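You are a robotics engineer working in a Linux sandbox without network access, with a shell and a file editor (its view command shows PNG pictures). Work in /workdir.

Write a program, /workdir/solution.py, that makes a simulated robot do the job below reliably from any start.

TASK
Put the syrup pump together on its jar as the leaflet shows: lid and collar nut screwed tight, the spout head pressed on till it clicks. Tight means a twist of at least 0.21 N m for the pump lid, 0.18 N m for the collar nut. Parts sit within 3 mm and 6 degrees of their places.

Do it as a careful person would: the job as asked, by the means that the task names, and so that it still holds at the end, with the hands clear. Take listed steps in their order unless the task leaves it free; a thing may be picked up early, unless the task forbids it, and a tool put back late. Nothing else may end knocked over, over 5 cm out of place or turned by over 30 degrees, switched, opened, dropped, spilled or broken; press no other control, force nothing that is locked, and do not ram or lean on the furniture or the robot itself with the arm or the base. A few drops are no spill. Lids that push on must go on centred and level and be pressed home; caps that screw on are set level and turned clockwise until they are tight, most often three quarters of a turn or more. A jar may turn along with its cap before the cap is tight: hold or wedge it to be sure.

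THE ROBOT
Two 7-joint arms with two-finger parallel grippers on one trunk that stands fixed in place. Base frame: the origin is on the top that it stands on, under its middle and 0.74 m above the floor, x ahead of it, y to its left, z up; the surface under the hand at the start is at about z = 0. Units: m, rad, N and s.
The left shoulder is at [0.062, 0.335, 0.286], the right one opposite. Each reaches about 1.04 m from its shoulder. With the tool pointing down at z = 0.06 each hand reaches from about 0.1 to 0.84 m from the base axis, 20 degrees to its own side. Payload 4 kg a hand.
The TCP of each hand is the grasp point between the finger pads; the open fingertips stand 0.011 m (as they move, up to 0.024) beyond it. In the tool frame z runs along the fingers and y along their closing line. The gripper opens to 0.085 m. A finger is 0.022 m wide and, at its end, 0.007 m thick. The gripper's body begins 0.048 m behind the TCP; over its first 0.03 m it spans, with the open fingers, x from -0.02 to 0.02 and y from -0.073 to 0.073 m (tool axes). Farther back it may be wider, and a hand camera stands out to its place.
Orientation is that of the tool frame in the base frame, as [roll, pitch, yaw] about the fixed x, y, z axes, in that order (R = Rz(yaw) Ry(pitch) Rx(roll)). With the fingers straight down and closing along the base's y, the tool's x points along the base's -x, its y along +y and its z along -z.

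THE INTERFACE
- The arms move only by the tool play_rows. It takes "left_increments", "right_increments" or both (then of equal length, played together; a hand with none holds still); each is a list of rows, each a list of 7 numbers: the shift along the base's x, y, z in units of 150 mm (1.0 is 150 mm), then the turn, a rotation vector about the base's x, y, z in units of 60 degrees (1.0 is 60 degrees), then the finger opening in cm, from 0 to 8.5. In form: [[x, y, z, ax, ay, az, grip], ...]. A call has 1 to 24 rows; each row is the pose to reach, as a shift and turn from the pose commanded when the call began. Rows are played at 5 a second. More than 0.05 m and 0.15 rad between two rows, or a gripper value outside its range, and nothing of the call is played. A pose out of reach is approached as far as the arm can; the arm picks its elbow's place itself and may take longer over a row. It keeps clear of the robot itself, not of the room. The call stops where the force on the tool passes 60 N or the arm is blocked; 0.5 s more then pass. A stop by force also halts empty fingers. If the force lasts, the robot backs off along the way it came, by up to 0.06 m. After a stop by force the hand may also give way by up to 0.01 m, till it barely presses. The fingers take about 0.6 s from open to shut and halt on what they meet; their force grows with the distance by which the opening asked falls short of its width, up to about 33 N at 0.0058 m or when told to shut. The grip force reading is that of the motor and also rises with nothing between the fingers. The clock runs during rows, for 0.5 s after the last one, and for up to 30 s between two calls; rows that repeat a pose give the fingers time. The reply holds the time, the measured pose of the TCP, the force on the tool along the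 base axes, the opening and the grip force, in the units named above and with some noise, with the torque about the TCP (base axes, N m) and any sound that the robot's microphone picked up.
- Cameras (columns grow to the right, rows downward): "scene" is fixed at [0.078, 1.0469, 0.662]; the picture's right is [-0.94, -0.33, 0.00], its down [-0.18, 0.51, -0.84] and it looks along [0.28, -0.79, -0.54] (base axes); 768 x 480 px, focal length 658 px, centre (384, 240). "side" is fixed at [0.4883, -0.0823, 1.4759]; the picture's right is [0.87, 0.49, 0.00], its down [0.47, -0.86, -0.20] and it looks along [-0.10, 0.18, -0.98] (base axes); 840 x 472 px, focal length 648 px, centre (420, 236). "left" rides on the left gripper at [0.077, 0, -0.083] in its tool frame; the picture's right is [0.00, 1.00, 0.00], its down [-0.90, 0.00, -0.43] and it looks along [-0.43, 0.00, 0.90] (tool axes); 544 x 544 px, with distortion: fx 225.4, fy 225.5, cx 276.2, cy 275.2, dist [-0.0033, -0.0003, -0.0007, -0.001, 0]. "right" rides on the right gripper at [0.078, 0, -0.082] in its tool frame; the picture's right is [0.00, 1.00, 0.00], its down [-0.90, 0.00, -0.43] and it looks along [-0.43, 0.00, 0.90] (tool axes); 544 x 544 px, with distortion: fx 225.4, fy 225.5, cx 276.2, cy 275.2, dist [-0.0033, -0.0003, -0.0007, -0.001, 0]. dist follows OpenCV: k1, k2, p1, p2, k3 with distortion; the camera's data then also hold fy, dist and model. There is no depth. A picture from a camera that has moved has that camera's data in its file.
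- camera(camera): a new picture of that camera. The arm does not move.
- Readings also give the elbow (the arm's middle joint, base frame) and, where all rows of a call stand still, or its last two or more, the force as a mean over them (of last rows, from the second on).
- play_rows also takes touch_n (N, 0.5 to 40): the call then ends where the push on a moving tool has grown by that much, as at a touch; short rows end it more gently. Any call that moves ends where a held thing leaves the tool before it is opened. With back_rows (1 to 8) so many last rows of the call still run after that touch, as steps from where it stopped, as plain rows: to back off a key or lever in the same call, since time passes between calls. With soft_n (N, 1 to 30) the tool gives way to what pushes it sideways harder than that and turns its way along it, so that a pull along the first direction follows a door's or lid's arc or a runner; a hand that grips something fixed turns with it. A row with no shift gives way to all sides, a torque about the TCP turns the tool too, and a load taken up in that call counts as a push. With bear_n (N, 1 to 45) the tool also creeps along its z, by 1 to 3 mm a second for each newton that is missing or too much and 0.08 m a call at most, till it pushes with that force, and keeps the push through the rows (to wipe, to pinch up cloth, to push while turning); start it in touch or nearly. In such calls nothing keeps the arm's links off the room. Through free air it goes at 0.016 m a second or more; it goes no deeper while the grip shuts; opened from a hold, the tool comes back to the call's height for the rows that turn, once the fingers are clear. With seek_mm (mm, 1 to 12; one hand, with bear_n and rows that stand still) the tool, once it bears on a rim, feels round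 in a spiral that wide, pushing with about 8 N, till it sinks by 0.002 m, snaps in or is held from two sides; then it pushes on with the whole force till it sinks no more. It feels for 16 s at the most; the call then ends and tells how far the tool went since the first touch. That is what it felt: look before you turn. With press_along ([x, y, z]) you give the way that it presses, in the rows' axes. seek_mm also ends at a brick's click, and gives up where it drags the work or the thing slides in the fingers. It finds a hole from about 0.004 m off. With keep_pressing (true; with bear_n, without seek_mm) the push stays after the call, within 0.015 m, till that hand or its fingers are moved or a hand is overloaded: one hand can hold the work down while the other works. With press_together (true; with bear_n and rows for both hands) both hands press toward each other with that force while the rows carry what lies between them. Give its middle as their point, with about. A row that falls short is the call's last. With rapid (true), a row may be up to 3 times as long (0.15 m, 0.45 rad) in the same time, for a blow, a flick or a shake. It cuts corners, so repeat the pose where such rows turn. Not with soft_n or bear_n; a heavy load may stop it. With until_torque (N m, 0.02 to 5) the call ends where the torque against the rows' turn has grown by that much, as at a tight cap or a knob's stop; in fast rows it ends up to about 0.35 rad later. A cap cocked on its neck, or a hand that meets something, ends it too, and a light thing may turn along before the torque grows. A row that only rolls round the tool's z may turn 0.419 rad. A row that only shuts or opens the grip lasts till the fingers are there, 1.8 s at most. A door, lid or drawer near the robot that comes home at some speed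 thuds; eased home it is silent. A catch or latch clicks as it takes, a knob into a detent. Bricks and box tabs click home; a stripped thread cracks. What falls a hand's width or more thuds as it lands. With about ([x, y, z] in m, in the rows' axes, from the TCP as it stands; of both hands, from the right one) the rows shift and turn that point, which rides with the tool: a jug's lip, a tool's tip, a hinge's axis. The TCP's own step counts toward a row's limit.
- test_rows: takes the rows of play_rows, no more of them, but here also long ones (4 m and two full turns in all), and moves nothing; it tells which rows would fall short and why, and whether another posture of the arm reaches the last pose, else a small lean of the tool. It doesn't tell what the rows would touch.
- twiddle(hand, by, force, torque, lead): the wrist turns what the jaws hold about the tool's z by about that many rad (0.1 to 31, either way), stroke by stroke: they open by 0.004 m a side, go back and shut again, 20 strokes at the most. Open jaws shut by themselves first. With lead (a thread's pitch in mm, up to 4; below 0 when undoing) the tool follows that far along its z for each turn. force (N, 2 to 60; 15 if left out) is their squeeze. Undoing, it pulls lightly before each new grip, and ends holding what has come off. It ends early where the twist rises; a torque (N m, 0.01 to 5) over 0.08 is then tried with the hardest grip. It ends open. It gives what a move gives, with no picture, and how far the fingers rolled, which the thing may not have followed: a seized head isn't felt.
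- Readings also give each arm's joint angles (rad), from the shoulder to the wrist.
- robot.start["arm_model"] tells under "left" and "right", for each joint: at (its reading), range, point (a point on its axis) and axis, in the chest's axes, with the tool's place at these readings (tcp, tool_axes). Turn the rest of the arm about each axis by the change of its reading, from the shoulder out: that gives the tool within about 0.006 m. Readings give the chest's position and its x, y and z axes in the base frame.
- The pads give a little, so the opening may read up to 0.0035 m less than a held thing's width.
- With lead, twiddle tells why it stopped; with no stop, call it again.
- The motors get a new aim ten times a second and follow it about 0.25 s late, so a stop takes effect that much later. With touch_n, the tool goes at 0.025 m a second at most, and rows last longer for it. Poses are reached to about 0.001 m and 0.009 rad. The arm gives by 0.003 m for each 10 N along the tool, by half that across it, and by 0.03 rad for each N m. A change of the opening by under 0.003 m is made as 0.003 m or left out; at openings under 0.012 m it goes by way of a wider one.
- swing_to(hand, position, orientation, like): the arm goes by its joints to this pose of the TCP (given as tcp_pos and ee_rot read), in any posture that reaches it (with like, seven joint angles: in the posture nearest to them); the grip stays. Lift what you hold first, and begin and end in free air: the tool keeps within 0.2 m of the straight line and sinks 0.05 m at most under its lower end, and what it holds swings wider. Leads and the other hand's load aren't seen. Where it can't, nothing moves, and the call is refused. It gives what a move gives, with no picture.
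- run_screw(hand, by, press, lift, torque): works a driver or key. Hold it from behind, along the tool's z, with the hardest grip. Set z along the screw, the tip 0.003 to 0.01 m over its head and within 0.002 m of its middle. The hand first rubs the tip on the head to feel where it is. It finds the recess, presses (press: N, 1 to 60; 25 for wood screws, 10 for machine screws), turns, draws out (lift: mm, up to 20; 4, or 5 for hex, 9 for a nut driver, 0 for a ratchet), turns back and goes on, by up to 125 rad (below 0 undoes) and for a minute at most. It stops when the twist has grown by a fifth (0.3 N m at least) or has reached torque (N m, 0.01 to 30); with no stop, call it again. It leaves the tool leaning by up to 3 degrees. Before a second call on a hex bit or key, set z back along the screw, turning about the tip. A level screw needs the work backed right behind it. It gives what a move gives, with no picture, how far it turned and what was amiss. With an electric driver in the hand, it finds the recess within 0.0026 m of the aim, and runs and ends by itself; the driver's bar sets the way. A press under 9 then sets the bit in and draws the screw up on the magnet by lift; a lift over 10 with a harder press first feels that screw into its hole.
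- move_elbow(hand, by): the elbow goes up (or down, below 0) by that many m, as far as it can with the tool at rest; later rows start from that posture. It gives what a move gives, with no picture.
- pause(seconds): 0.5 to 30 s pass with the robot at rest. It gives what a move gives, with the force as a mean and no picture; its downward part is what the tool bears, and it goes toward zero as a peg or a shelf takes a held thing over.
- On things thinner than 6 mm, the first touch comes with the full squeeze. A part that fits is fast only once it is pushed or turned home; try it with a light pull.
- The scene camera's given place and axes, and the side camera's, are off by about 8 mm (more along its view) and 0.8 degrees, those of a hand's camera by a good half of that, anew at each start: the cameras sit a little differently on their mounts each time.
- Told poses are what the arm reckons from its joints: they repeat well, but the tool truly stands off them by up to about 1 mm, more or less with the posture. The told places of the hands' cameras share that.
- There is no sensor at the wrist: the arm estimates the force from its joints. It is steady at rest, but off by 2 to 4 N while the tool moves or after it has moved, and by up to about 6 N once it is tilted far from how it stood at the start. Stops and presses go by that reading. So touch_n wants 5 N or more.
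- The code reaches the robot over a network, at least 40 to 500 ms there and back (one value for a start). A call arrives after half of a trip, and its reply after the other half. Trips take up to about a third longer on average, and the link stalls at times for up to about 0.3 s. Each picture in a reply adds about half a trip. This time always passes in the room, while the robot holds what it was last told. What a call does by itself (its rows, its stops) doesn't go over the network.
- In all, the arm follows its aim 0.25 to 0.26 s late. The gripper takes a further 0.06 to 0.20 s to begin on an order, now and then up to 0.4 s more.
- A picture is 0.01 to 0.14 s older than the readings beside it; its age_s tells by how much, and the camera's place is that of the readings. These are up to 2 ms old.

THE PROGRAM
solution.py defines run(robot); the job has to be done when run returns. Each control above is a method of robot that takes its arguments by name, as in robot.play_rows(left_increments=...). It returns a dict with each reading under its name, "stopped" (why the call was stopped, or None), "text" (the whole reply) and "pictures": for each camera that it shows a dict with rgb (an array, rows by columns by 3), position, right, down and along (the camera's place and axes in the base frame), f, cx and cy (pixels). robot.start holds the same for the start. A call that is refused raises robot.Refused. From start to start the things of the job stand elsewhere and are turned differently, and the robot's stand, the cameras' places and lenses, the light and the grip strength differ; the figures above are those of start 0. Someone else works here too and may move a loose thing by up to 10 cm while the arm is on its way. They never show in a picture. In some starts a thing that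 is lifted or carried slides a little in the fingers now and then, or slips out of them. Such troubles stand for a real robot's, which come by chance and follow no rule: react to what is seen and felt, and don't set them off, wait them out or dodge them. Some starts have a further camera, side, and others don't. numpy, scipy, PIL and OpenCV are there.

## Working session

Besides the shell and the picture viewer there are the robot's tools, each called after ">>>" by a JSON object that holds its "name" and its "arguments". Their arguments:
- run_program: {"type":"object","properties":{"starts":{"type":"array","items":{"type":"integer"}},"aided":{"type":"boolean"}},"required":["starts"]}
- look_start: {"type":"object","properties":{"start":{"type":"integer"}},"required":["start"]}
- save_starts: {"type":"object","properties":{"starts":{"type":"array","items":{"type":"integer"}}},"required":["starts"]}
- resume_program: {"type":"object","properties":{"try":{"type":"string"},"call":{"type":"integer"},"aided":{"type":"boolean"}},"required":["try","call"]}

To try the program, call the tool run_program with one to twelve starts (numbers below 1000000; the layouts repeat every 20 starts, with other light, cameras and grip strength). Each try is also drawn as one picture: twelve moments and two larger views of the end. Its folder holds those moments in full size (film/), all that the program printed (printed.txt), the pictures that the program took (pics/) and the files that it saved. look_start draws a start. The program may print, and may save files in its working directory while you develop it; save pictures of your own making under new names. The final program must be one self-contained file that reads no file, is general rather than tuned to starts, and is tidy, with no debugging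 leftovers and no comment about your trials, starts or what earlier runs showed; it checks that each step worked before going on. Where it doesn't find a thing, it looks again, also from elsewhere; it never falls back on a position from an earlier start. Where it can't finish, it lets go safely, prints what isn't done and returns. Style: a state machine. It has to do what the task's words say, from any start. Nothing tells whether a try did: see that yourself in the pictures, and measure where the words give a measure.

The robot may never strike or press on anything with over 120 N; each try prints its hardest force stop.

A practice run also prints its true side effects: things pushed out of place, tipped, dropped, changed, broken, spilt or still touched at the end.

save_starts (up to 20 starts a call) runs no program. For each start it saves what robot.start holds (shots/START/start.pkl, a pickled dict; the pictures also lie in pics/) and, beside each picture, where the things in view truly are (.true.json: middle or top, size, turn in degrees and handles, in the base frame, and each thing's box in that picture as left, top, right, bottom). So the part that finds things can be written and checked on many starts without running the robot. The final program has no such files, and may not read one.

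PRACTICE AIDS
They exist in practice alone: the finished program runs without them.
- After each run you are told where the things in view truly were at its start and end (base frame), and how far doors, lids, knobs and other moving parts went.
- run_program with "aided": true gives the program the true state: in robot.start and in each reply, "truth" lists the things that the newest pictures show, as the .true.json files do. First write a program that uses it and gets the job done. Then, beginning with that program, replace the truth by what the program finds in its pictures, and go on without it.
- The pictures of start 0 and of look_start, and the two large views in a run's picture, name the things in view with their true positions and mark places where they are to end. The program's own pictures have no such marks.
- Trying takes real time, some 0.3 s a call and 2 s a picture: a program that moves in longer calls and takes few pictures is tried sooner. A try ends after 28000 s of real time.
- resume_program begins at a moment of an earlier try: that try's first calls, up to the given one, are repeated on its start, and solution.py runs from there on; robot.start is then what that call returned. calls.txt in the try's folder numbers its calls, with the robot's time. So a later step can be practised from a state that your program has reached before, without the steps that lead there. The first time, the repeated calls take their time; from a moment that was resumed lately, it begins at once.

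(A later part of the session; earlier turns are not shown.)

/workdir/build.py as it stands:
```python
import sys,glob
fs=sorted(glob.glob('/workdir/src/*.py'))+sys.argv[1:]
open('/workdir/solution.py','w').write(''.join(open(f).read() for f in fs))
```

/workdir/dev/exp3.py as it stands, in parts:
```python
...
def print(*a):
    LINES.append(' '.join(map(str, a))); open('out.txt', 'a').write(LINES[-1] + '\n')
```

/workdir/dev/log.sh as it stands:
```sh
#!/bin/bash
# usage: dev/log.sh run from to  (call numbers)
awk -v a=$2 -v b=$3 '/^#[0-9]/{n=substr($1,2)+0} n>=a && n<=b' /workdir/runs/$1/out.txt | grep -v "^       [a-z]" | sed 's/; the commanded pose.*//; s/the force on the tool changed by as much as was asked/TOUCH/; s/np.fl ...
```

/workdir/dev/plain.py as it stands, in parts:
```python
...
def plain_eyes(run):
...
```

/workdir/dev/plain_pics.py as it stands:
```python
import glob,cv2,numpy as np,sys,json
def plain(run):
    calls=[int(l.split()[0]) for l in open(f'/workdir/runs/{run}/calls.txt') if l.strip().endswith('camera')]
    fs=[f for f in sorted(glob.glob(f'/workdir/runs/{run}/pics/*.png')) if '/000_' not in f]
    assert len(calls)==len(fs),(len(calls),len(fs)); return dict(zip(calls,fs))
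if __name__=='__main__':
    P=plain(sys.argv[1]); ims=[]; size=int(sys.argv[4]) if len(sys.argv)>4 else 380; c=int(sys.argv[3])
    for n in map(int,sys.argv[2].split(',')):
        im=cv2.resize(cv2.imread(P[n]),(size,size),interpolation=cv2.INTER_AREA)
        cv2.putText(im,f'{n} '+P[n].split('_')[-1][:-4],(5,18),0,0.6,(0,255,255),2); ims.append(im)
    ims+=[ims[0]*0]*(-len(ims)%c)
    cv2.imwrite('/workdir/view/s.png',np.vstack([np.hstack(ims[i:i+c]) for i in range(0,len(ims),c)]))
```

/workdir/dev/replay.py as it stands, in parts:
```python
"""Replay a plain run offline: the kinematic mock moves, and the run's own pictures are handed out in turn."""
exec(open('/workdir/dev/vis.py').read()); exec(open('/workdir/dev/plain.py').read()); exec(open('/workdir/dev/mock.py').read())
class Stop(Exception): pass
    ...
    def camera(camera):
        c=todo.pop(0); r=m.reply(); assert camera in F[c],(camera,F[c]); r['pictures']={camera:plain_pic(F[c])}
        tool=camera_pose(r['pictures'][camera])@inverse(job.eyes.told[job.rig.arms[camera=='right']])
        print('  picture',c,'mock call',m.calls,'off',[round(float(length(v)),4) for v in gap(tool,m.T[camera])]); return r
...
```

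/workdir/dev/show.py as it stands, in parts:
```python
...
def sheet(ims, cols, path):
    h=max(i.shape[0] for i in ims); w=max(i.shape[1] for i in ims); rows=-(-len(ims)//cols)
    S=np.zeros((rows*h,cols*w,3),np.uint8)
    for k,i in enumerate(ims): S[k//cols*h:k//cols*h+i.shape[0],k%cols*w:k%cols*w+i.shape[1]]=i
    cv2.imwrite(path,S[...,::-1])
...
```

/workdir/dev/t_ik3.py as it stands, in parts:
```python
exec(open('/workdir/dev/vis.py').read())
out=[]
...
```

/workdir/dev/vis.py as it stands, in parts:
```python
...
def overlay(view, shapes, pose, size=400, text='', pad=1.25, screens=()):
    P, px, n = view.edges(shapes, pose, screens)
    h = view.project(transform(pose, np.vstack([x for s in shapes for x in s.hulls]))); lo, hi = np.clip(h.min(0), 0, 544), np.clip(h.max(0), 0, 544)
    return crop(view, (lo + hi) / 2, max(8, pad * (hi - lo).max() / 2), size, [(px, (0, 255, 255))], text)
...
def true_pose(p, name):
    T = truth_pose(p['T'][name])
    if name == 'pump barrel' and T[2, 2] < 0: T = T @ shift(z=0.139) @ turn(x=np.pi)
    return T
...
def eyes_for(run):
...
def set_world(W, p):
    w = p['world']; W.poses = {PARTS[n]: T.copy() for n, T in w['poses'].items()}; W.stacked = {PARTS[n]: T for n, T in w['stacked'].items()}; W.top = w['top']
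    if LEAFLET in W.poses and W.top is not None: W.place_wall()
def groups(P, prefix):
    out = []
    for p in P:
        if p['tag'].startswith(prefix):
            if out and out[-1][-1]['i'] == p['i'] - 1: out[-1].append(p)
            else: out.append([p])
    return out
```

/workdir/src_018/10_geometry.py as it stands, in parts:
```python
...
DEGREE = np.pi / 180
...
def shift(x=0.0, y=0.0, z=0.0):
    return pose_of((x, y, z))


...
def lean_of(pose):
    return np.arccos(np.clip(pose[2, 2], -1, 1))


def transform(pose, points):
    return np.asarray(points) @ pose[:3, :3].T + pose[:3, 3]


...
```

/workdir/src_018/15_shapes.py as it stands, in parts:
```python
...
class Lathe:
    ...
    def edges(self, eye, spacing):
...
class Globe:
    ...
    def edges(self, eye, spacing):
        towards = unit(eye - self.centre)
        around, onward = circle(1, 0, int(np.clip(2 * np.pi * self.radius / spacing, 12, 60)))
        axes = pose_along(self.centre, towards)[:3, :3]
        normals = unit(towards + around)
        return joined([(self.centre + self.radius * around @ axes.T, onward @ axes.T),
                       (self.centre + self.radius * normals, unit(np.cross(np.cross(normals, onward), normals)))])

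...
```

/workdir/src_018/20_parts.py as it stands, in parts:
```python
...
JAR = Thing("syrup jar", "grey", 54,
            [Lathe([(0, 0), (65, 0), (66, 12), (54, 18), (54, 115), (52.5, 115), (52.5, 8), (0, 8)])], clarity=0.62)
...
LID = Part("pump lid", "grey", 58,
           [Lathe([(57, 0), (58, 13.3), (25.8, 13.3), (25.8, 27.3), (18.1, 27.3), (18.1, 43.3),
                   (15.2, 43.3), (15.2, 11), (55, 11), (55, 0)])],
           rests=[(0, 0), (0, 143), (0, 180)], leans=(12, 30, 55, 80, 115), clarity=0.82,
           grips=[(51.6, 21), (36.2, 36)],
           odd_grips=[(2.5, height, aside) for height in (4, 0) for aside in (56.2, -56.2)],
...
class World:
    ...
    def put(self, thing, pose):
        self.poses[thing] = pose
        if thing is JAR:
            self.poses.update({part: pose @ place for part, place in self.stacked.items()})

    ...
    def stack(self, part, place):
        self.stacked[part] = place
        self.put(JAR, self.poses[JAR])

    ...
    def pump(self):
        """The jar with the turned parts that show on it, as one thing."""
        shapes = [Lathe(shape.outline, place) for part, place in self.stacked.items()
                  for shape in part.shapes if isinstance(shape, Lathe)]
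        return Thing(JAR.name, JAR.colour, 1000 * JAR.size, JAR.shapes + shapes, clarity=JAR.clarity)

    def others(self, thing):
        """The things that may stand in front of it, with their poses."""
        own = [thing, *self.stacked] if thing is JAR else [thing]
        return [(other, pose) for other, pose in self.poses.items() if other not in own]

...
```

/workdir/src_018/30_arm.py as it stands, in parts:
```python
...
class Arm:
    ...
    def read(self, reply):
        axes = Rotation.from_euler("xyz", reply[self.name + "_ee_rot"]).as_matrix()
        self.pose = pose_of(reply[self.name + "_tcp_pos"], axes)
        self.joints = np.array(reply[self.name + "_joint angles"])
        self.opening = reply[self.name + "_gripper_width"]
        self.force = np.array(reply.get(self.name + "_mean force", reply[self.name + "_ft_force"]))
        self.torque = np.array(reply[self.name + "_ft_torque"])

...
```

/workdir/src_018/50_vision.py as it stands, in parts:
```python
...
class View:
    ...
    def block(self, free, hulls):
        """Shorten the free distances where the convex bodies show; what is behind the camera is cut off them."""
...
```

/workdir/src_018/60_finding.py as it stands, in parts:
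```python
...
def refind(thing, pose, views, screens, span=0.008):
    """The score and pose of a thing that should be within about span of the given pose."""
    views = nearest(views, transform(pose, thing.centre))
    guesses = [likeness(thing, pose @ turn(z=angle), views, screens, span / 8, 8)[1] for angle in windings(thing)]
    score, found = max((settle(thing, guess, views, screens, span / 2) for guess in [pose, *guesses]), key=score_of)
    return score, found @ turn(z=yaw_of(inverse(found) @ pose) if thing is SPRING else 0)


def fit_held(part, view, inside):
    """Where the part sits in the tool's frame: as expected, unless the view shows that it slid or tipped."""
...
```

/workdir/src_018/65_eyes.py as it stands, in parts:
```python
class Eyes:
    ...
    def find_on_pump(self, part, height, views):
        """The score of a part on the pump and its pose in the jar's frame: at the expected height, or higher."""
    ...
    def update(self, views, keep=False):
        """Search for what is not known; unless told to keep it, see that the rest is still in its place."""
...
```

View /workdir/view/s.png

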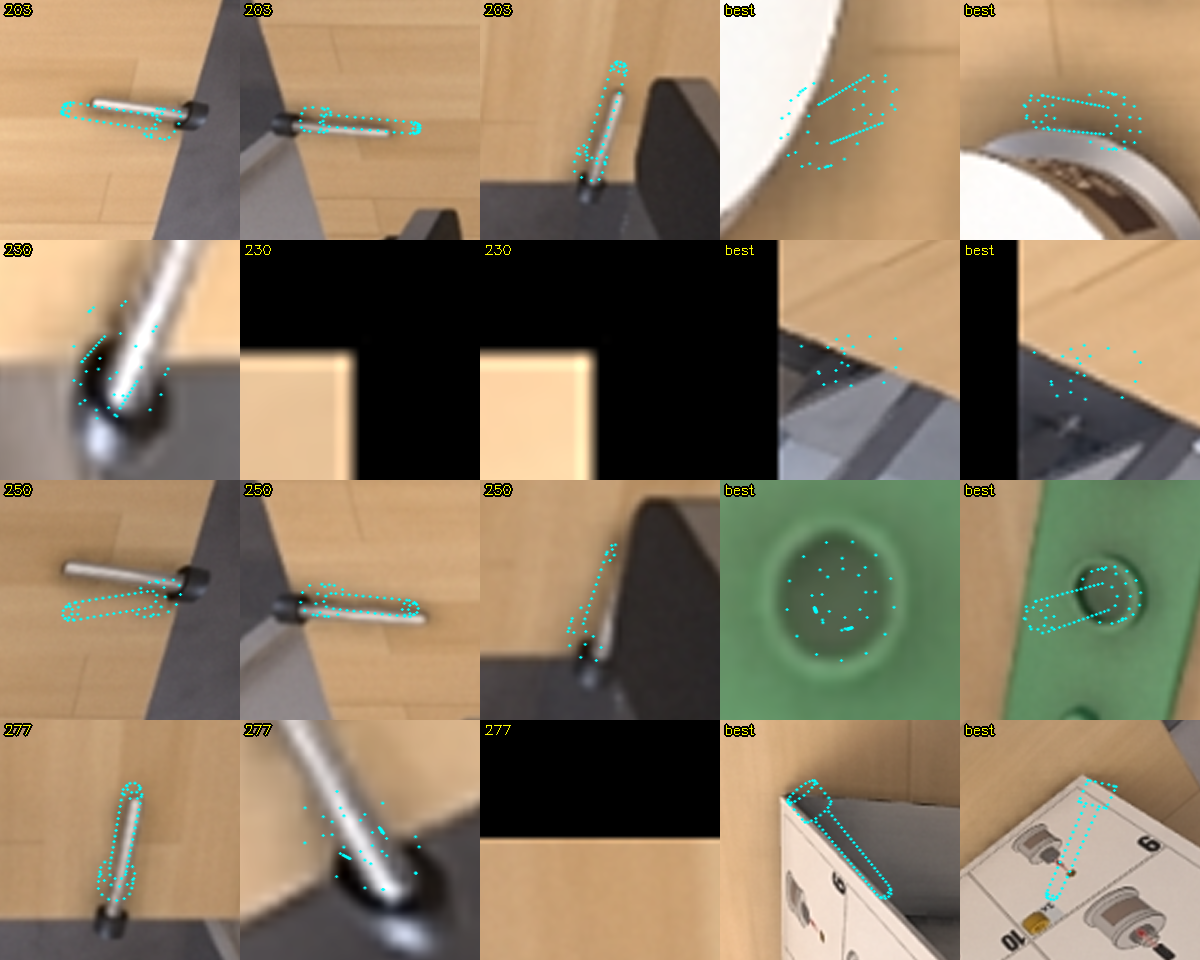

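```bash
cd /workdir && export OMP_NUM_THREADS=1 && awk '{printf "%s:%s%s ", $1, $2, ($4=="play_rows"?"":"("$4")")} NR==215{exit}' runs/018_start130/calls.txt; echo; dev/log.sh 020_start130 20 90
```

```text
1:1.6 2:2.5 3:2.8(camera) 4:6.2 5:7.1 6:7.4(camera) 7:10.8 8:11.7 9:11.9(camera) 10:15.4 11:16.3 12:16.6(camera) 13:18.7 14:19.7 15:19.9(camera) 16:23.4 17:24.4 18:24.7(camera) 19:28.1 20:29.1 21:29.3(camera) 22:32.8 23:33.7 24:34.0(camera) 25:59.1 26:62.7 27:63.6 28:63.9(camera) 29:66.1 30:67.1 31:67.3(camera) 32:68.6 33:70.8 34:72.7 35:73.6 36:77.0 37:78.7 38:78.9(camera) 39:80.8 40:82.5 41:83.5 42:84.8 43:86.0 44:86.9 45:87.2(camera) 46:91.1 47:92.0 48:92.3(camera) 49:93.7 50:94.7 51:94.9(camera) 52:96.2 53:98.2 54:100.2 55:107.9 56:113.0 57:114.0 58:115.8 59:121.4 60:122.8 61:124.8 62:129.5 63:136.9 64:138.0 65:139.8 66:141.9 67:143.8 68:149.7 69:154.9 70:155.9 71:158.1 72:160.2 73:162.1 74:169.5 75:170.5 76:172.1 77:174.2 78:176.1 79:181.5 80:186.8 81:187.8 82:189.1 83:191.3 84:193.4 85:198.8 86:199.8 87:201.3 88:203.5 89:205.5 90:211.7 91:216.6 92:217.6 93:218.9 94:221.1 95:223.1 96:224.8 97:227.3 98:228.5 99:234.4 100:239.4 101:240.3 102:240.6(camera) 103:246.6 104:249.3 105:250.2 106:250.5(camera) 107:254.0 108:254.9 109:255.2(camera) 110:258.7 111:259.6 112:259.9(camera) 113:262.9 114:268.1 115:269.0 116:269.3(camera) 117:275.2 118:277.9 119:278.9 120:279.1(camera) 121:282.6 122:283.6 123:283.8(camera) 124:287.3 125:288.2 126:288.4(camera) 127:303.9 128:304.9 129:305.8 130:306.1(camera) 131:307.5 132:308.4 133:308.7(camera) 134:310.0 135:312.0 136:314.0 137:319.4 138:327.7 139:335.0 140:336.0 141:337.4 142:339.5 143:341.1 144:344.0 145:345.0 146:346.3 147:347.5 148:348.5 149:348.8(camera) 150:354.2 151:357.6 152:358.6 153:358.8(camera) 154:360.6 155:361.6 156:361.8(camera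) 157:363.2 158:365.3 159:366.8 160:367.8 161:372.8 162:373.7 163:374.0(camera) 164:375.8 165:377.7 166:378.7 167:380.0 168:381.1 169:386.8 170:392.1 171:393.1 172:393.3(camera) 173:395.0 174:396.0 175:396.2(camera) 176:397.5 177:399.4 178:400.8 179:401.7 180:406.3 181:407.2 182:407.5(camera) 183:409.2 184:414.7 185:416.1 186:417.0 187:418.4 188:419.6 189:420.5 190:420.8(camera) 191:426.9 192:427.9 193:428.1(camera) 194:429.6 195:430.6 196:430.8(camera) 197:432.1 198:434.2 199:435.7 200:436.9 201:440.9 202:441.9 203:442.2(camera) 204:443.4 205:444.8 206:445.7 207:447.1 208:448.2 209:451.0 210:451.9 211:452.2(camera) 212:458.9 213:459.9 214:460.2(camera) 215:462.0 
#24 t=34 choose pump lid
      plan left pump lid cost 1.71 tilt 15 to lean 0 w 0.0516 final True cpu 1.3
#24 t=34 approach pump lid
      refind pump lid 1.17 err [ 1.1  0.3 -0.7] 0.0deg
      refind pump lid 1.10 err [ 1.1  0.3 -0.5] 0.0deg
#31 t=69 grip pump lid
       #34 t=74.3 p=[0.352, 0.3854, 0.0359] yaw=0.265 q7=-0.405 F=[0.1, -2.5, 2.6] T=[0.36, -0.21, -0.28] w=0.0521 g=30.0
#34 t=74 lift pump lid
#35 t=75 align pump lid
      held pump lid change [-1.2  0.1  0.1] 0.2deg err [0.4 0.  0.8] 0.2deg
      refind syrup jar 0.69 err [ 2.2 -0.1 -0.5] 0.0deg
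#39 t=83 insert pump lid
   #40 play_rows: stopped in row 4 (left hand): TOUCH
      lower #40 t=84.6 p=[0.3596, 0.2245, 0.1488] yaw=0.263 q7=-0.695 F=[1.6, -1.1, 1.7] T=[0.13, 0.08, -0.09] w=0.0521 g=29.5 foot 113.0 err [-0.1 -0.   0.5] 3.0deg
#40 t=85 release pump lid
#43 t=88 check pump lid
      refind syrup jar 0.93 err [ 2.6 -0.2 -0.4] 0.0deg
      on pump pump lid 0.95 off [-0.3 -0.1  1.6] lean 2.1 yaw 0.0 err [ 0.  -0.1  0.2] 0.7deg
#45 t=89 choose pump lid
      plan left pump lid cost 0.99 tilt 0 to lean -1 w 0.0516 final True cpu 0.1
#45 t=89 approach pump lid
      refind syrup jar 1.07 err [ 3.5 -0.  -0.4] 0.0deg
      refind syrup jar 1.02 err [ 3.5 -0.1 -0.3] 0.0deg
#51 t=97 grip pump lid
       #54 t=102.5 p=[0.353, 0.2227, 0.1468] yaw=1.831 q7=-2.3 F=[-2.5, -2.5, -0.1] T=[-0.07, 0.34, -0.12] w=0.0521 g=29.9
#54 t=102 screw pump lid
      twist 3.36 -> False total 3.36 #55 t=108.4 p=[0.3525, 0.2229, 0.1429] yaw=-1.529 q7=0.545 F=[-8.1, -1.1, 6.7] T=[0.02, -0.56, -0.04] w=0.0521 g=29.3
      twist 2.80 -> False total 6.16 #56 t=113.5 p=[0.3535, 0.2229, 0.141] yaw=1.955 q7=2.784 F=[-4.4, 0.4, 11.0] T=[0.09, 0.1, -0.12] w=0.0521 g=29.4
      twist 2.57 -> False total 8.72 #62 t=128.8 p=[0.3531, 0.2234, 0.1416] yaw=2.751 q7=2.155 F=[1.2, 3.7, 9.5] T=[-0.27, 0.12, -0.08] w=0.0512 g=29.6
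      twist 0.50 -> False total 9.22 #63 t=134.3 p=[0.3533, 0.2234, 0.1409] yaw=2.248 q7=2.564 F=[0.3, 1.8, 12.3] T=[0.35, -0.15, -0.31] w=0.0512 g=29.9
   #68 play_rows: stopped in row 23 (left hand): the torque grew by the amount asked
      twist 0.50 -> True total 9.70 #68 t=148.9 p=[0.3531, 0.2234, 0.1405] yaw=2.477 q7=2.388 F=[1.4, -1.4, 1.7] T=[0.2, 0.22, -0.07] w=0.0515 g=29.5
   #73 play_rows: stopped in row 13 (left hand): the torque grew by the amount asked
      twist 0.50 -> True total 9.93 #73 t=159.7 p=[0.3553, 0.2228, 0.139] yaw=2.948 q7=2.012 F=[1.3, -1.9, 1.4] T=[0.14, 0.21, -0.06] w=0.0512 g=27.6
#73 t=160 release pump lid
#76 t=163 check pump lid
      refind syrup jar 1.24 err [ 0.4  0.2 -0.4] 0.0deg
      on pump pump lid 0.94 off [ 0. -0. -0.] lean 0.3 yaw 0.0 err [ 0.5  0.2 -0.4] 0.3deg
#78 t=164 choose pump barrel
      plan right pump barrel cost 3.11 tilt 105 to lean 87 w 0.0282 final False cpu 1.6
#78 t=164 approach pump barrel
      refind pump barrel 1.26 err [-0.2 -0.5  1.2] 0.4deg
      refind pump barrel 1.28 err [-0.2 -0.6  1.1] 0.4deg
#86 t=180 grip pump barrel
       #89 t=185.7 p=[0.1236, -0.0035, 0.0288] yaw=0.017 q7=-1.204 F=[0.9, 0.5, -0.1] T=[-0.02, 0.3, 0.02] w=0.0271 g=29.5
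#89 t=186 lift pump barrel
#90 t=187 set_down pump barrel
      held pump barrel change [ 0.4 -0.2  0.3] 0.6deg err [-0.3 -0.8  0.8] 0.2deg
      lower #95 t=196.7 p=[0.4777, -0.1818, 0.0288] yaw=0.515 q7=-0.215 F=[-1.1, 0.3, 4.6] T=[-0.06, 0.0, 0.07] w=0.0271 g=30.1 foot 11.0 err [0.3 0.6 0.9] 0.9deg
```

```bash
cd /workdir && export OMP_NUM_THREADS=1 && cat > /tmp/t.py <<'E'
exec(open('/workdir/dev/vis.py').read()); exec(open('/workdir/dev/plain.py').read())
C,eyes,looks=plain_eyes('018_start130'); V=looks(C[:8]); eyes.update(V); W=eyes.world
print(W.poses[JAR][:3,3]); W.stack(LID,shift(z=LID.landing)); ims=[]
for c in (45,48,51,102,106,130,133,149):
    v=looks([c],0.0616 if c not in (102,106) else 0.085)[0]
    s,J=refind(W.pump(),W.poses[JAR],[v],W.others(JAR),0.02); W.put(JAR,J); s2,p=eyes.find_on_pump(LID,LID.landing,[v])
    print(c,round(s,2),J[:3,3]*1000,round(s2,2),p[:3,3]*1000,lean_of(p)/DEGREE,v.tool[:3,3]*1000)
    ims.append(overlay(v,LID.shapes,J@p,320,str(c),1.5))
sheet(ims,4,'/workdir/view/s.png')
E
python3 /tmp/t.py; cat > solution.py <<'E'
def run(robot):
    s=robot.start
    print(s['text'])
    print([(t['name'],t['centre'],t['yaw'],t['tilt']) for t in s.get('truth',[]) if t['name'] in('syrup jar','pump lid')])
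    r=robot.camera(camera='scene')
    print([(t['name'],t['centre'],t['yaw'],t['tilt']) for t in r.get('truth',[]) if t['name'] in('syrup jar','pump lid')])
E
```

```text
[ 0.35  0.22 -0.  ]
45 0.89 [354.56 223.08   0.19] 0.95 [ -0.21  -0.07 112.6 ] 2.369958125259761 [372.27 227.61 198.13]
48 1.05 [355.54 223.25   0.03] 1.09 [ -0.7   -0.03 112.54] 2.4526288783297745 [355.01 223.45 217.35]
51 0.95 [356.1  222.99   0.11] 0.96 [ -1.2    0.32 112.69] 2.4884806823593415 [356.82 223.44 182.19]
102 0.81 [368.71 221.95   0.  ] 0.55 [  0.07   0.01 118.42] 0.398859647499991 [ 360.38 -219.96  359.59]
106 0.76 [368.74 222.05  -0.02] 0.64 [  0.16  -0.43 108.07] 1.0773137142724163 [ 329.76 -199.99  359.9 ]
130 1.16 [368.43 223.91  -0.17] 1.05 [  0.6   -0.62 106.38] 0.2633172180761942 [368.79 223.1  216.6 ]
133 1.06 [368.48 224.14  -0.18] 1.0 [  0.55  -0.77 106.3 ] 0.3286790092730891 [368.17 224.21 182.38]
149 1.04 [370.11 224.22  -0.19] 0.99 [ -0.76  -1.22 105.7 ] 0.23006450974381518 [369.9  223.66 188.67]
```

View /workdir/view/s.png

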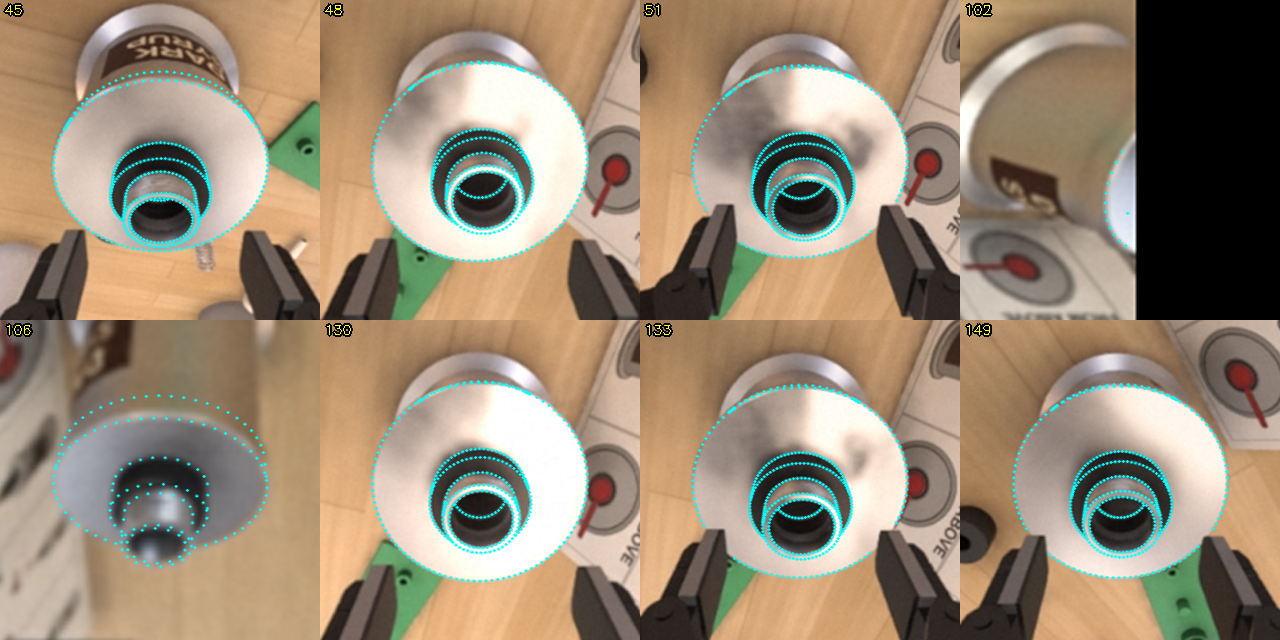

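>>> {"name": "resume_program", "arguments": {"try": "018_start130", "call": 55, "aided": true}}

```text
start 130: the program ran to its end; ended at 108 s after 1 calls; force stops 0; side effects: pump lid is still touched; picture: runs/021_start130/film.png
truly, at the start (base frame, m): syrup jar middle [0.352, 0.223, 0.058], turned 91.0 degrees; pump barrel middle [0.146, -0.002, 0.014], turned -89.0 degrees; valve ball middle [0.343, -0.238, 0.007], turned 65.0 degrees; pump spring middle [0.18, 0.115, 0.023], turned -78.0 degrees; pump plunger middle [0.309, -0.031, 0.054], turned -105.0 degrees; guide bush middle [0.539, 0.086, 0.013], turned 104.0 degrees; portion ring middle [0.27, -0.157, 0.008], turned -136.0 degrees; pump lid middle [0.347, 0.384, 0.022], turned 83.0 degrees; collar nut middle [0.194, 0.225, 0.014], turned 11.0 degrees; spout head middle [0.152, 0.451, 0.013], turned -132.0 degrees; leaflet middle [0.541, 0.367, 0.133], turned -90.0 degrees; drain rack middle [0.315, -0.007, 0.027], turned -105.0 degrees
truly, at the end (base frame, m): syrup jar middle [0.352, 0.223, 0.058], turned 90.0 degrees; pump barrel middle [0.146, -0.002, 0.014], turned -89.0 degrees; valve ball middle [0.343, -0.238, 0.007], turned 65.0 degrees; pump spring middle [0.18, 0.115, 0.023], turned -78.0 degrees; pump plunger middle [0.309, -0.031, 0.054], turned -105.0 degrees; guide bush middle [0.539, 0.086, 0.013], turned 104.0 degrees; portion ring middle [0.27, -0.157, 0.008], turned -136.0 degrees; pump lid middle [0.358, 0.217, 0.136], turned -97.0 degrees; collar nut middle [0.194, 0.225, 0.014], turned 11.0 degrees; spout head middle [0.152, 0.451, 0.013], turned -132.0 degrees; leaflet middle [0.541, 0.367, 0.133], turned -90.0 degrees; drain rack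 middle [0.315, -0.007, 0.027], turned -105.0 degrees
clock: 107.9
left_tcp_pos: [0.358, 0.2209, 0.1489]
left_ee_rot: [3.138, 0.002, -1.519]
left_ft_force: [-1.5, -3.2, 12.4]
left_ft_torque: [0.01, 0.26, 0.15]
left_gripper_width: 0.0512
left_grip_force: 27.1
left_joint angles: [-0.431, 0.463, -1.033, 2.126, 0.534, 0.846, 0.592]
left_elbow: [0.2219, 0.4141, 0.665]
right_tcp_pos: [0.3549, -0.1595, 0.4498]
right_ee_rot: [-3.141, 0.001, 0.529]
right_ft_force: [0.1, 0.3, 0.1]
right_ft_torque: [-0.03, -0.01, 0.0]
right_gripper_width: 0.0851
right_grip_force: 0.1
right_joint angles: [-0.089, 0.119, -0.71, 1.306, 0.079, 1.747, -0.077]
right_elbow: [0.105, -0.3411, 0.704]
left joints allow a turn about the tool's z of: [3.316, -5.76]
chest position: [-0.0, -0.0, 0.2858]
chest axes: [[1.0, 0.0, 0.0001], [0.0, 1.0, 0.0001], [-0.0001, -0.0001, 1.0]]
[('syrup jar', [0.352, 0.223, 0.058], 90.0, 0), ('pump lid', [0.358, 0.217, 0.136], -97.0, 1)]
[('syrup jar', [0.352, 0.223, 0.058], 90.0, 0), ('pump lid', [0.358, 0.217, 0.136], -97.0, 1)]
```

```bash
cd /workdir && python3 build.py && for r in runs/01[456]_* runs/020_*; do [ -f $r/out.txt ] && awk -v r=${r#runs/} '/^#/{s=$3" "$4" "$5} s=="align pump lid" && /refind syrup/{j=$4" "$0; sub(/ +refind syrup jar [0-9.]+ err/,"",j); sub(/ [0-9.]+deg/,"",j)} s=="align pump lid" && /held pump lid/{h=$0; sub(/.*err/,"",h)} s=="insert pump lid" && /lower/{f=$0; sub(/.*foot/,"",f)} s=="check pump lid" && /on pump/ && !d{d=1; o=$0; sub(/.*off/,"",o); sub(/yaw.*/,"",o)} s=="screw pump lid" && /twist/{t=$0; sub(/.*total /,"",t); sub(/ .*/,"",t)} END{print r,"jar",j,"| held",h,"| foot",f,"| on",o,"| turned",t}' $r/out.txt; done
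```

```text
014_start73 jar 0.90 [-2.1  0.5  0.1] | held  [-0.7  0.6  0.2] 0.2deg | foot  111.7 err [-0.5 -0.7  0.2] 0.3deg | on  [-0.1 -0.  -0.3] lean 0.2  | turned 9.51
014_start74 jar 0.68 [ 0.2 -0.3 -1.1] | held  [-0.1 -0.9 -0.7] 0.1deg | foot  110.9 err [ 0.5 -0.9 -0.6] 0.2deg | on  [0.  0.  0.3] lean 0.3  | turned 9.71
014_start75 jar 0.97 [-0.   0.5 -0.4] | held  [ 1.1  0.1 -0.8] 0.1deg | foot  110.8 err [ 0.2 -0.4 -0.7] 0.3deg | on  [ 0.1 -0.1 -0.4] lean 0.2  | turned 9.66
014_start76 jar 0.85 [ 1.2  1.1 -0.1] | held  [ 1.  -0.1 -1.2] 0.3deg | foot  110.5 err [ 1.2  0.4 -1. ] 0.3deg | on  [ 0.2 -0.  -0.9] lean 0.1  | turned 9.48
014_start77 jar 0.72 [ 0.3  1.3 -0.8] | held  [ 0.4  0.8 -0.4] 0.3deg | foot  110.8 err [ 0.7  1.2 -0.7] 0.4deg | on  [ 0.  -0.1 -0.2] lean 0.3  | turned 9.56
014_start78 jar 0.66 [ 1.6  0.8 -0.1] | held  [0.8 0.5 0.1] 0.4deg | foot  111.2 err [ 0.9  0.8 -0.3] 0.3deg | on  [ 0.   0.2 -0. ] lean 0.4  | turned 9.54
014_start79 jar 0.88 [ 0.5 -0.7  0.8] | held  [ 0.2 -0.2 -0.7] 0.1deg | foot  110.6 err [ 0.5  0.2 -0.9] 0.0deg | on  [ 0.4 -0.1 -1.5] lean 0.2  | turned 9.52
014_start80 jar  | held  | foot  | on  | turned 
014_start81 jar 1.05 [ 0.1 -0.6 -0.9] | held  [ 0.5  0.3 -0.6] 0.2deg | foot  111.0 err [ 0.9 -0.5 -0.5] 0.2deg | on  [ 0.2  0.  -0.2] lean 0.2  | turned 9.45
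014_start82 jar 0.90 [ 0.  -0.2 -0.7] | held  [-0.1 -0.3 -0.3] 0.3deg | foot  110.9 err [-0.6 -0.3 -0.6] 0.1deg | on  [0.  0.  0.1] lean 0.1  | turned 9.44
014_start83 jar 0.84 [-0.6  1.1 -0.5] | held  [-0.6 -0.3 -0.9] 0.2deg | foot  110.4 err [-1.2  0.  -1.1] 0.3deg | on  [-0.  -0.  -0.4] lean 0.1  | turned 9.50
014_start91 jar 0.78 [ 1.2 -0.8 -0.6] | held  [0.9 0.3 0.5] 0.2deg | foot  111.2 err [ 1.5 -0.1 -0.3] 0.1deg | on  [ 0.2 -0.  -0.3] lean 0.4  | turned 9.52
015_start84 jar 1.04 [-0.9  0.1 -0.4] | held  [ 0.8 -0.2  0.1] 1.6deg | foot  111.4 err [-0.2 -0.6 -0.1] 0.1deg | on  [ 0.1  0.  -0.1] lean 0.3  | turned 9.67
015_start85 jar 1.03 [ 1.1 -1.  -0.6] | held  [-0.1  0.1  0.5] 0.3deg | foot  111.3 err [ 0.8 -0.6 -0.2] 0.1deg | on  [ 0.1 -0.  -0.2] lean 0.2  | turned 9.85
015_start86 jar 1.08 [-1.  -0.8 -0.6] | held  [ 0.6  0.2 -0.5] 1.0deg | foot  111.0 err [ 0.6 -0.3 -0.5] 0.1deg | on  [ 0.1  0.1 -0. ] lean 0.3  | turned 9.52
015_start87 jar 1.05 [-1.2 -0.2 -0.5] | held  [ 0.6 -0.9 -0.5] 1.7deg | foot  110.3 err [ 1.2 -0.9 -1.2] 0.3deg | on  [ 0.1 -0.   0. ] lean 0.2  | turned 9.42
015_start88 jar 0.98 [-0.3 -0.  -0.5] | held  [ 0.6 -0.4 -0.9] 0.2deg | foot  110.5 err [ 0.5 -0.4 -1. ] 0.2deg | on  [ 0.1 -0.1 -0.3] lean 0.2  | turned 9.90
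015_start89 jar 0.93 [-0.2  0.7 -0.2] | held  [-0.1  1.2 -0.9] 0.2deg | foot  110.5 err [ 0.6  1.2 -1. ] 0.3deg | on  [ 0.3  0.1 -0.5] lean 0.3  | turned 9.60
015_start90 jar 1.02 [-0.5 -0.6 -0.5] | held  [ 0.4  0.3 -0. ] 0.3deg | foot  111.0 err [-0.1  0.5 -0.5] 0.3deg | on  [-0.   0.1  0.2] lean 0.2  | turned 9.56
015_start92 jar 1.06 [-0.2  0.9 -0.5] | held  [ 0.9 -0.4 -0.3] 1.1deg | foot  111.0 err [-0.5  0.3 -0.5] 0.1deg | on  [ 0.  -0.  -0.2] lean 0.2  | turned 9.67
015_start93 jar 1.05 [-0.6 -1.8 -0.5] | held  [-0.7 -0.7  0.2] 0.4deg | foot  111.6 err [-1.3 -0.4  0.1] 0.2deg | on  [ 0.1 -0.   0.3] lean 0.3  | turned 9.58
015_start94 jar 1.07 [-0.2  0.2 -0.5] | held  [ 0.3 -0.4 -0.5] 0.3deg | foot  110.8 err [ 0.5 -0.8 -0.7] 0.1deg | on  [ 0.  0. -0.] lean 0.1  | turned 9.66
015_start95 jar 1.08 [-1.2  0.9 -0.4] | held  [-0.4  0.8 -0.2] 0.3deg | foot  110.5 err [ 0.   0.4 -1. ] 0.4deg | on  [ 0.1  0.  -0.6] lean 0.0  | turned 9.64
015_start98 jar 1.02 [-0.6 -1.6 -0.5] | held  [ 1.5 -0.6  0.4] 0.6deg | foot  111.1 err [-0.4 -0.3 -0.4] 0.1deg | on  [ 0.  -0.   0.1] lean 0.1  | turned 9.76
016_start100 jar 1.04 [ 0.8  0.6 -0.5] | held  [0.2 0.8 0.7] 0.1deg | foot  112.6 err [ 1.2 -0.5 -0.9] 0.9deg | on  [ 0.1 -0.   0.3] lean 0.2  | turned 9.66
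016_start101 jar 1.12 [ 0.4 -1.2 -0.4] | held  [ 0.  -1.7  0.8] 1.2deg | foot  111.2 err [ 0.7 -1.6 -0.3] 0.2deg | on  [ 0.  -0.1 -0.1] lean 0.1  | turned 9.58
016_start102 jar 1.17 [-1.3 -1.1 -0.5] | held  [ 0.4 -1.   0.2] 0.3deg | foot  111.3 err [-1.  -1.  -0.2] 0.2deg | on  [ 0.  -0.1  0.1] lean 0.3  | turned 9.62
016_start103 jar 1.15 [ 0.7  1.9 -0.5] | held  [-0.2  0.8 -0.7] 0.1deg | foot  110.9 err [-0.7  0.3 -0.6] 0.4deg | on  [-0.   0.1 -0.4] lean 0.3  | turned 9.69
016_start104 jar 1.16 [ 0.6 -0.6 -0.5] | held  [ 0.3 -0.5  0.2] 0.1deg | foot  111.4 err [-0.2 -0.6 -0.1] 0.1deg | on  [ 0.1 -0.  -0.3] lean 0.1  | turned 9.57
016_start105 jar 1.20 [-2.9  0.2 -0.5] | held  [-1.4  0.4 -0.5] 1.4deg | foot  112.7 err [-2.2  1.4 -0.8] 1.2deg | on  [ 0.1  0.  -0.3] lean 0.2  | turned 9.73
016_start106 jar 1.23 [-2.1 -0.3 -0.5] | held  [-0.3 -0.2 -0.3] 0.1deg | foot  110.2 err [-0.3 -0.2 -1.3] 0.4deg | on  [-0.  0. -0.] lean 0.1  | turned 9.55
016_start107 jar 1.14 [ 0.5 -1.1 -0.5] | held  [-0.   0.2 -1.3] 0.3deg | foot  110.7 err [-0.  -0.6 -0.8] 0.2deg | on  [ 0.1  0.  -0.3] lean 0.2  | turned 9.53
016_start108 jar 1.27 [-0.3  0.4 -0.5] | held  [ 0.6 -0.6 -0.1] 0.4deg | foot  111.2 err [ 0.5 -0.3 -0.3] 0.3deg | on  [ 0.1 -0.1 -0.1] lean 0.4  | turned 9.65
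016_start109 jar 1.22 [-0.8  1.2 -0.4] | held  [-0.1  0.9 -0.6] 1.0deg | foot  111.1 err [ 0.2  0.6 -0.4] 0.1deg | on  [-0.1  0.1 -0. ] lean 0.3  | turned 9.68
016_start110 jar 1.22 [-0.5  0.2 -0.5] | held  [1.  0.3 0.5] 0.8deg | foot  111.5 err [ 0.5  0.7 -0. ] 0.1deg | on  [ 0.1 -0.   0. ] lean 0.2  | turned 9.65
016_start111 jar 0.81 [ 2.6  0.2 -0.4] | held  [0.8 0.9 0.1] 0.1deg | foot  113.1 err [-0.6  0.7 -0.4] 2.9deg | on  [-0.4  0.2  1.1] lean 2.2  | turned 10.90
020_start130 jar 0.69 [ 2.2 -0.1 -0.5] | held  [0.4 0.  0.8] 0.2deg | foot  113.0 err [-0.1 -0.   0.5] 3.0deg | on  [-0.3 -0.1  1.6] lean 2.1  | turned 9.93
020_start131 jar 0.64 [ 0.8  1.8 -0.6] | held  [0.  2.6 0.4] 0.4deg | foot  110.7 err [-0.1  0.4 -0.8] 0.5deg | on  [ 0.3 -0.2  0.4] lean 0.5  | turned 9.60
020_start143 jar 1.14 [-0.9 -0.1 -0.5] | held  [-1.2  0.4  0.2] 0.2deg | foot  110.7 err [-0.5  0.2 -0.8] 0.1deg | on  [-0.  -0.1 -0.2] lean 0.1  | turned 9.44
```

```bash
cd /workdir && export OMP_NUM_THREADS=1 && cat > /tmp/t.py <<'E'
exec(open('/workdir/dev/vis.py').read())
ims=[]
for run in ('020_start130','020_start131','016_start111','016_start105','016_start110','016_start100'):
    P,eyes,look=eyes_for(run); W=eyes.world
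    G=groups(P,'align pump lid')[0]; set_world(W,G[0]); U=true_pose(G[0],'syrup jar') if 'syrup jar' in G[0]['T'] else None
    print(run,len(G),'prior err',None if U is None else (W.poses[JAR]-U)[:3,3]*1000); V=[]
    for p in G:
        v=look(p); ins=fit_held(LID,v,p['world']['inside']); v.block(v.free,[transform(v.tool@ins,h) for h in LID.hulls]); V.append(v)
        s,J=eyes.refind(JAR,V); print('  ',round(s,2),None if U is None else (J-U)[:3,3]*1000,len(v.edges(JAR.shapes,J,W.others(JAR))[0]),(v.tool-J)[:3,3]*1000)
        ims.append(overlay(v,JAR.shapes,J,300,run[4:],1.4,W.others(JAR)))
sheet(ims,4,'/workdir/view/s.png')
E
python3 /tmp/t.py
```

```text
020_start130 1 prior err [-0.78 -0.47 -0.83]
   0.69 [ 2.2  -0.12 -0.49] 263 [  2.26   0.64 170.04]
020_start131 1 prior err [ 0.25  0.12 -0.85]
   0.64 [ 0.82  1.81 -0.59] 218 [  3.68  -2.48 169.85]
016_start111 1 prior err [-0.14 -0.68 -0.93]
   1.24 [-0.61 -0.63 -0.61] 199 [  4.12  50.19 184.63]
016_start105 2 prior err [-2.13  1.33 -0.42]
   1.23 [-2.88  0.37 -0.51] 148 [ 39.09  35.   184.97]
   1.18 [-1.78  0.74 -0.49] 17 [  2.76  -1.79 176.37]
016_start110 2 prior err [-0.75  0.16 -0.59]
   1.21 [-0.46  0.06 -0.51] 151 [  3.31  51.79 184.89]
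   1.21 [-0.46  0.06 -0.51] 0 [  3.49   2.1  173.09]
016_start100 2 prior err [-0.68  0.13 -0.79]
   1.1 [ 0.8   0.56 -0.54] 205 [ -0.75  51.21 185.69]
   1.04 [ 0.82  0.57 -0.55] 76 [  1.84   1.43 170.88]
```

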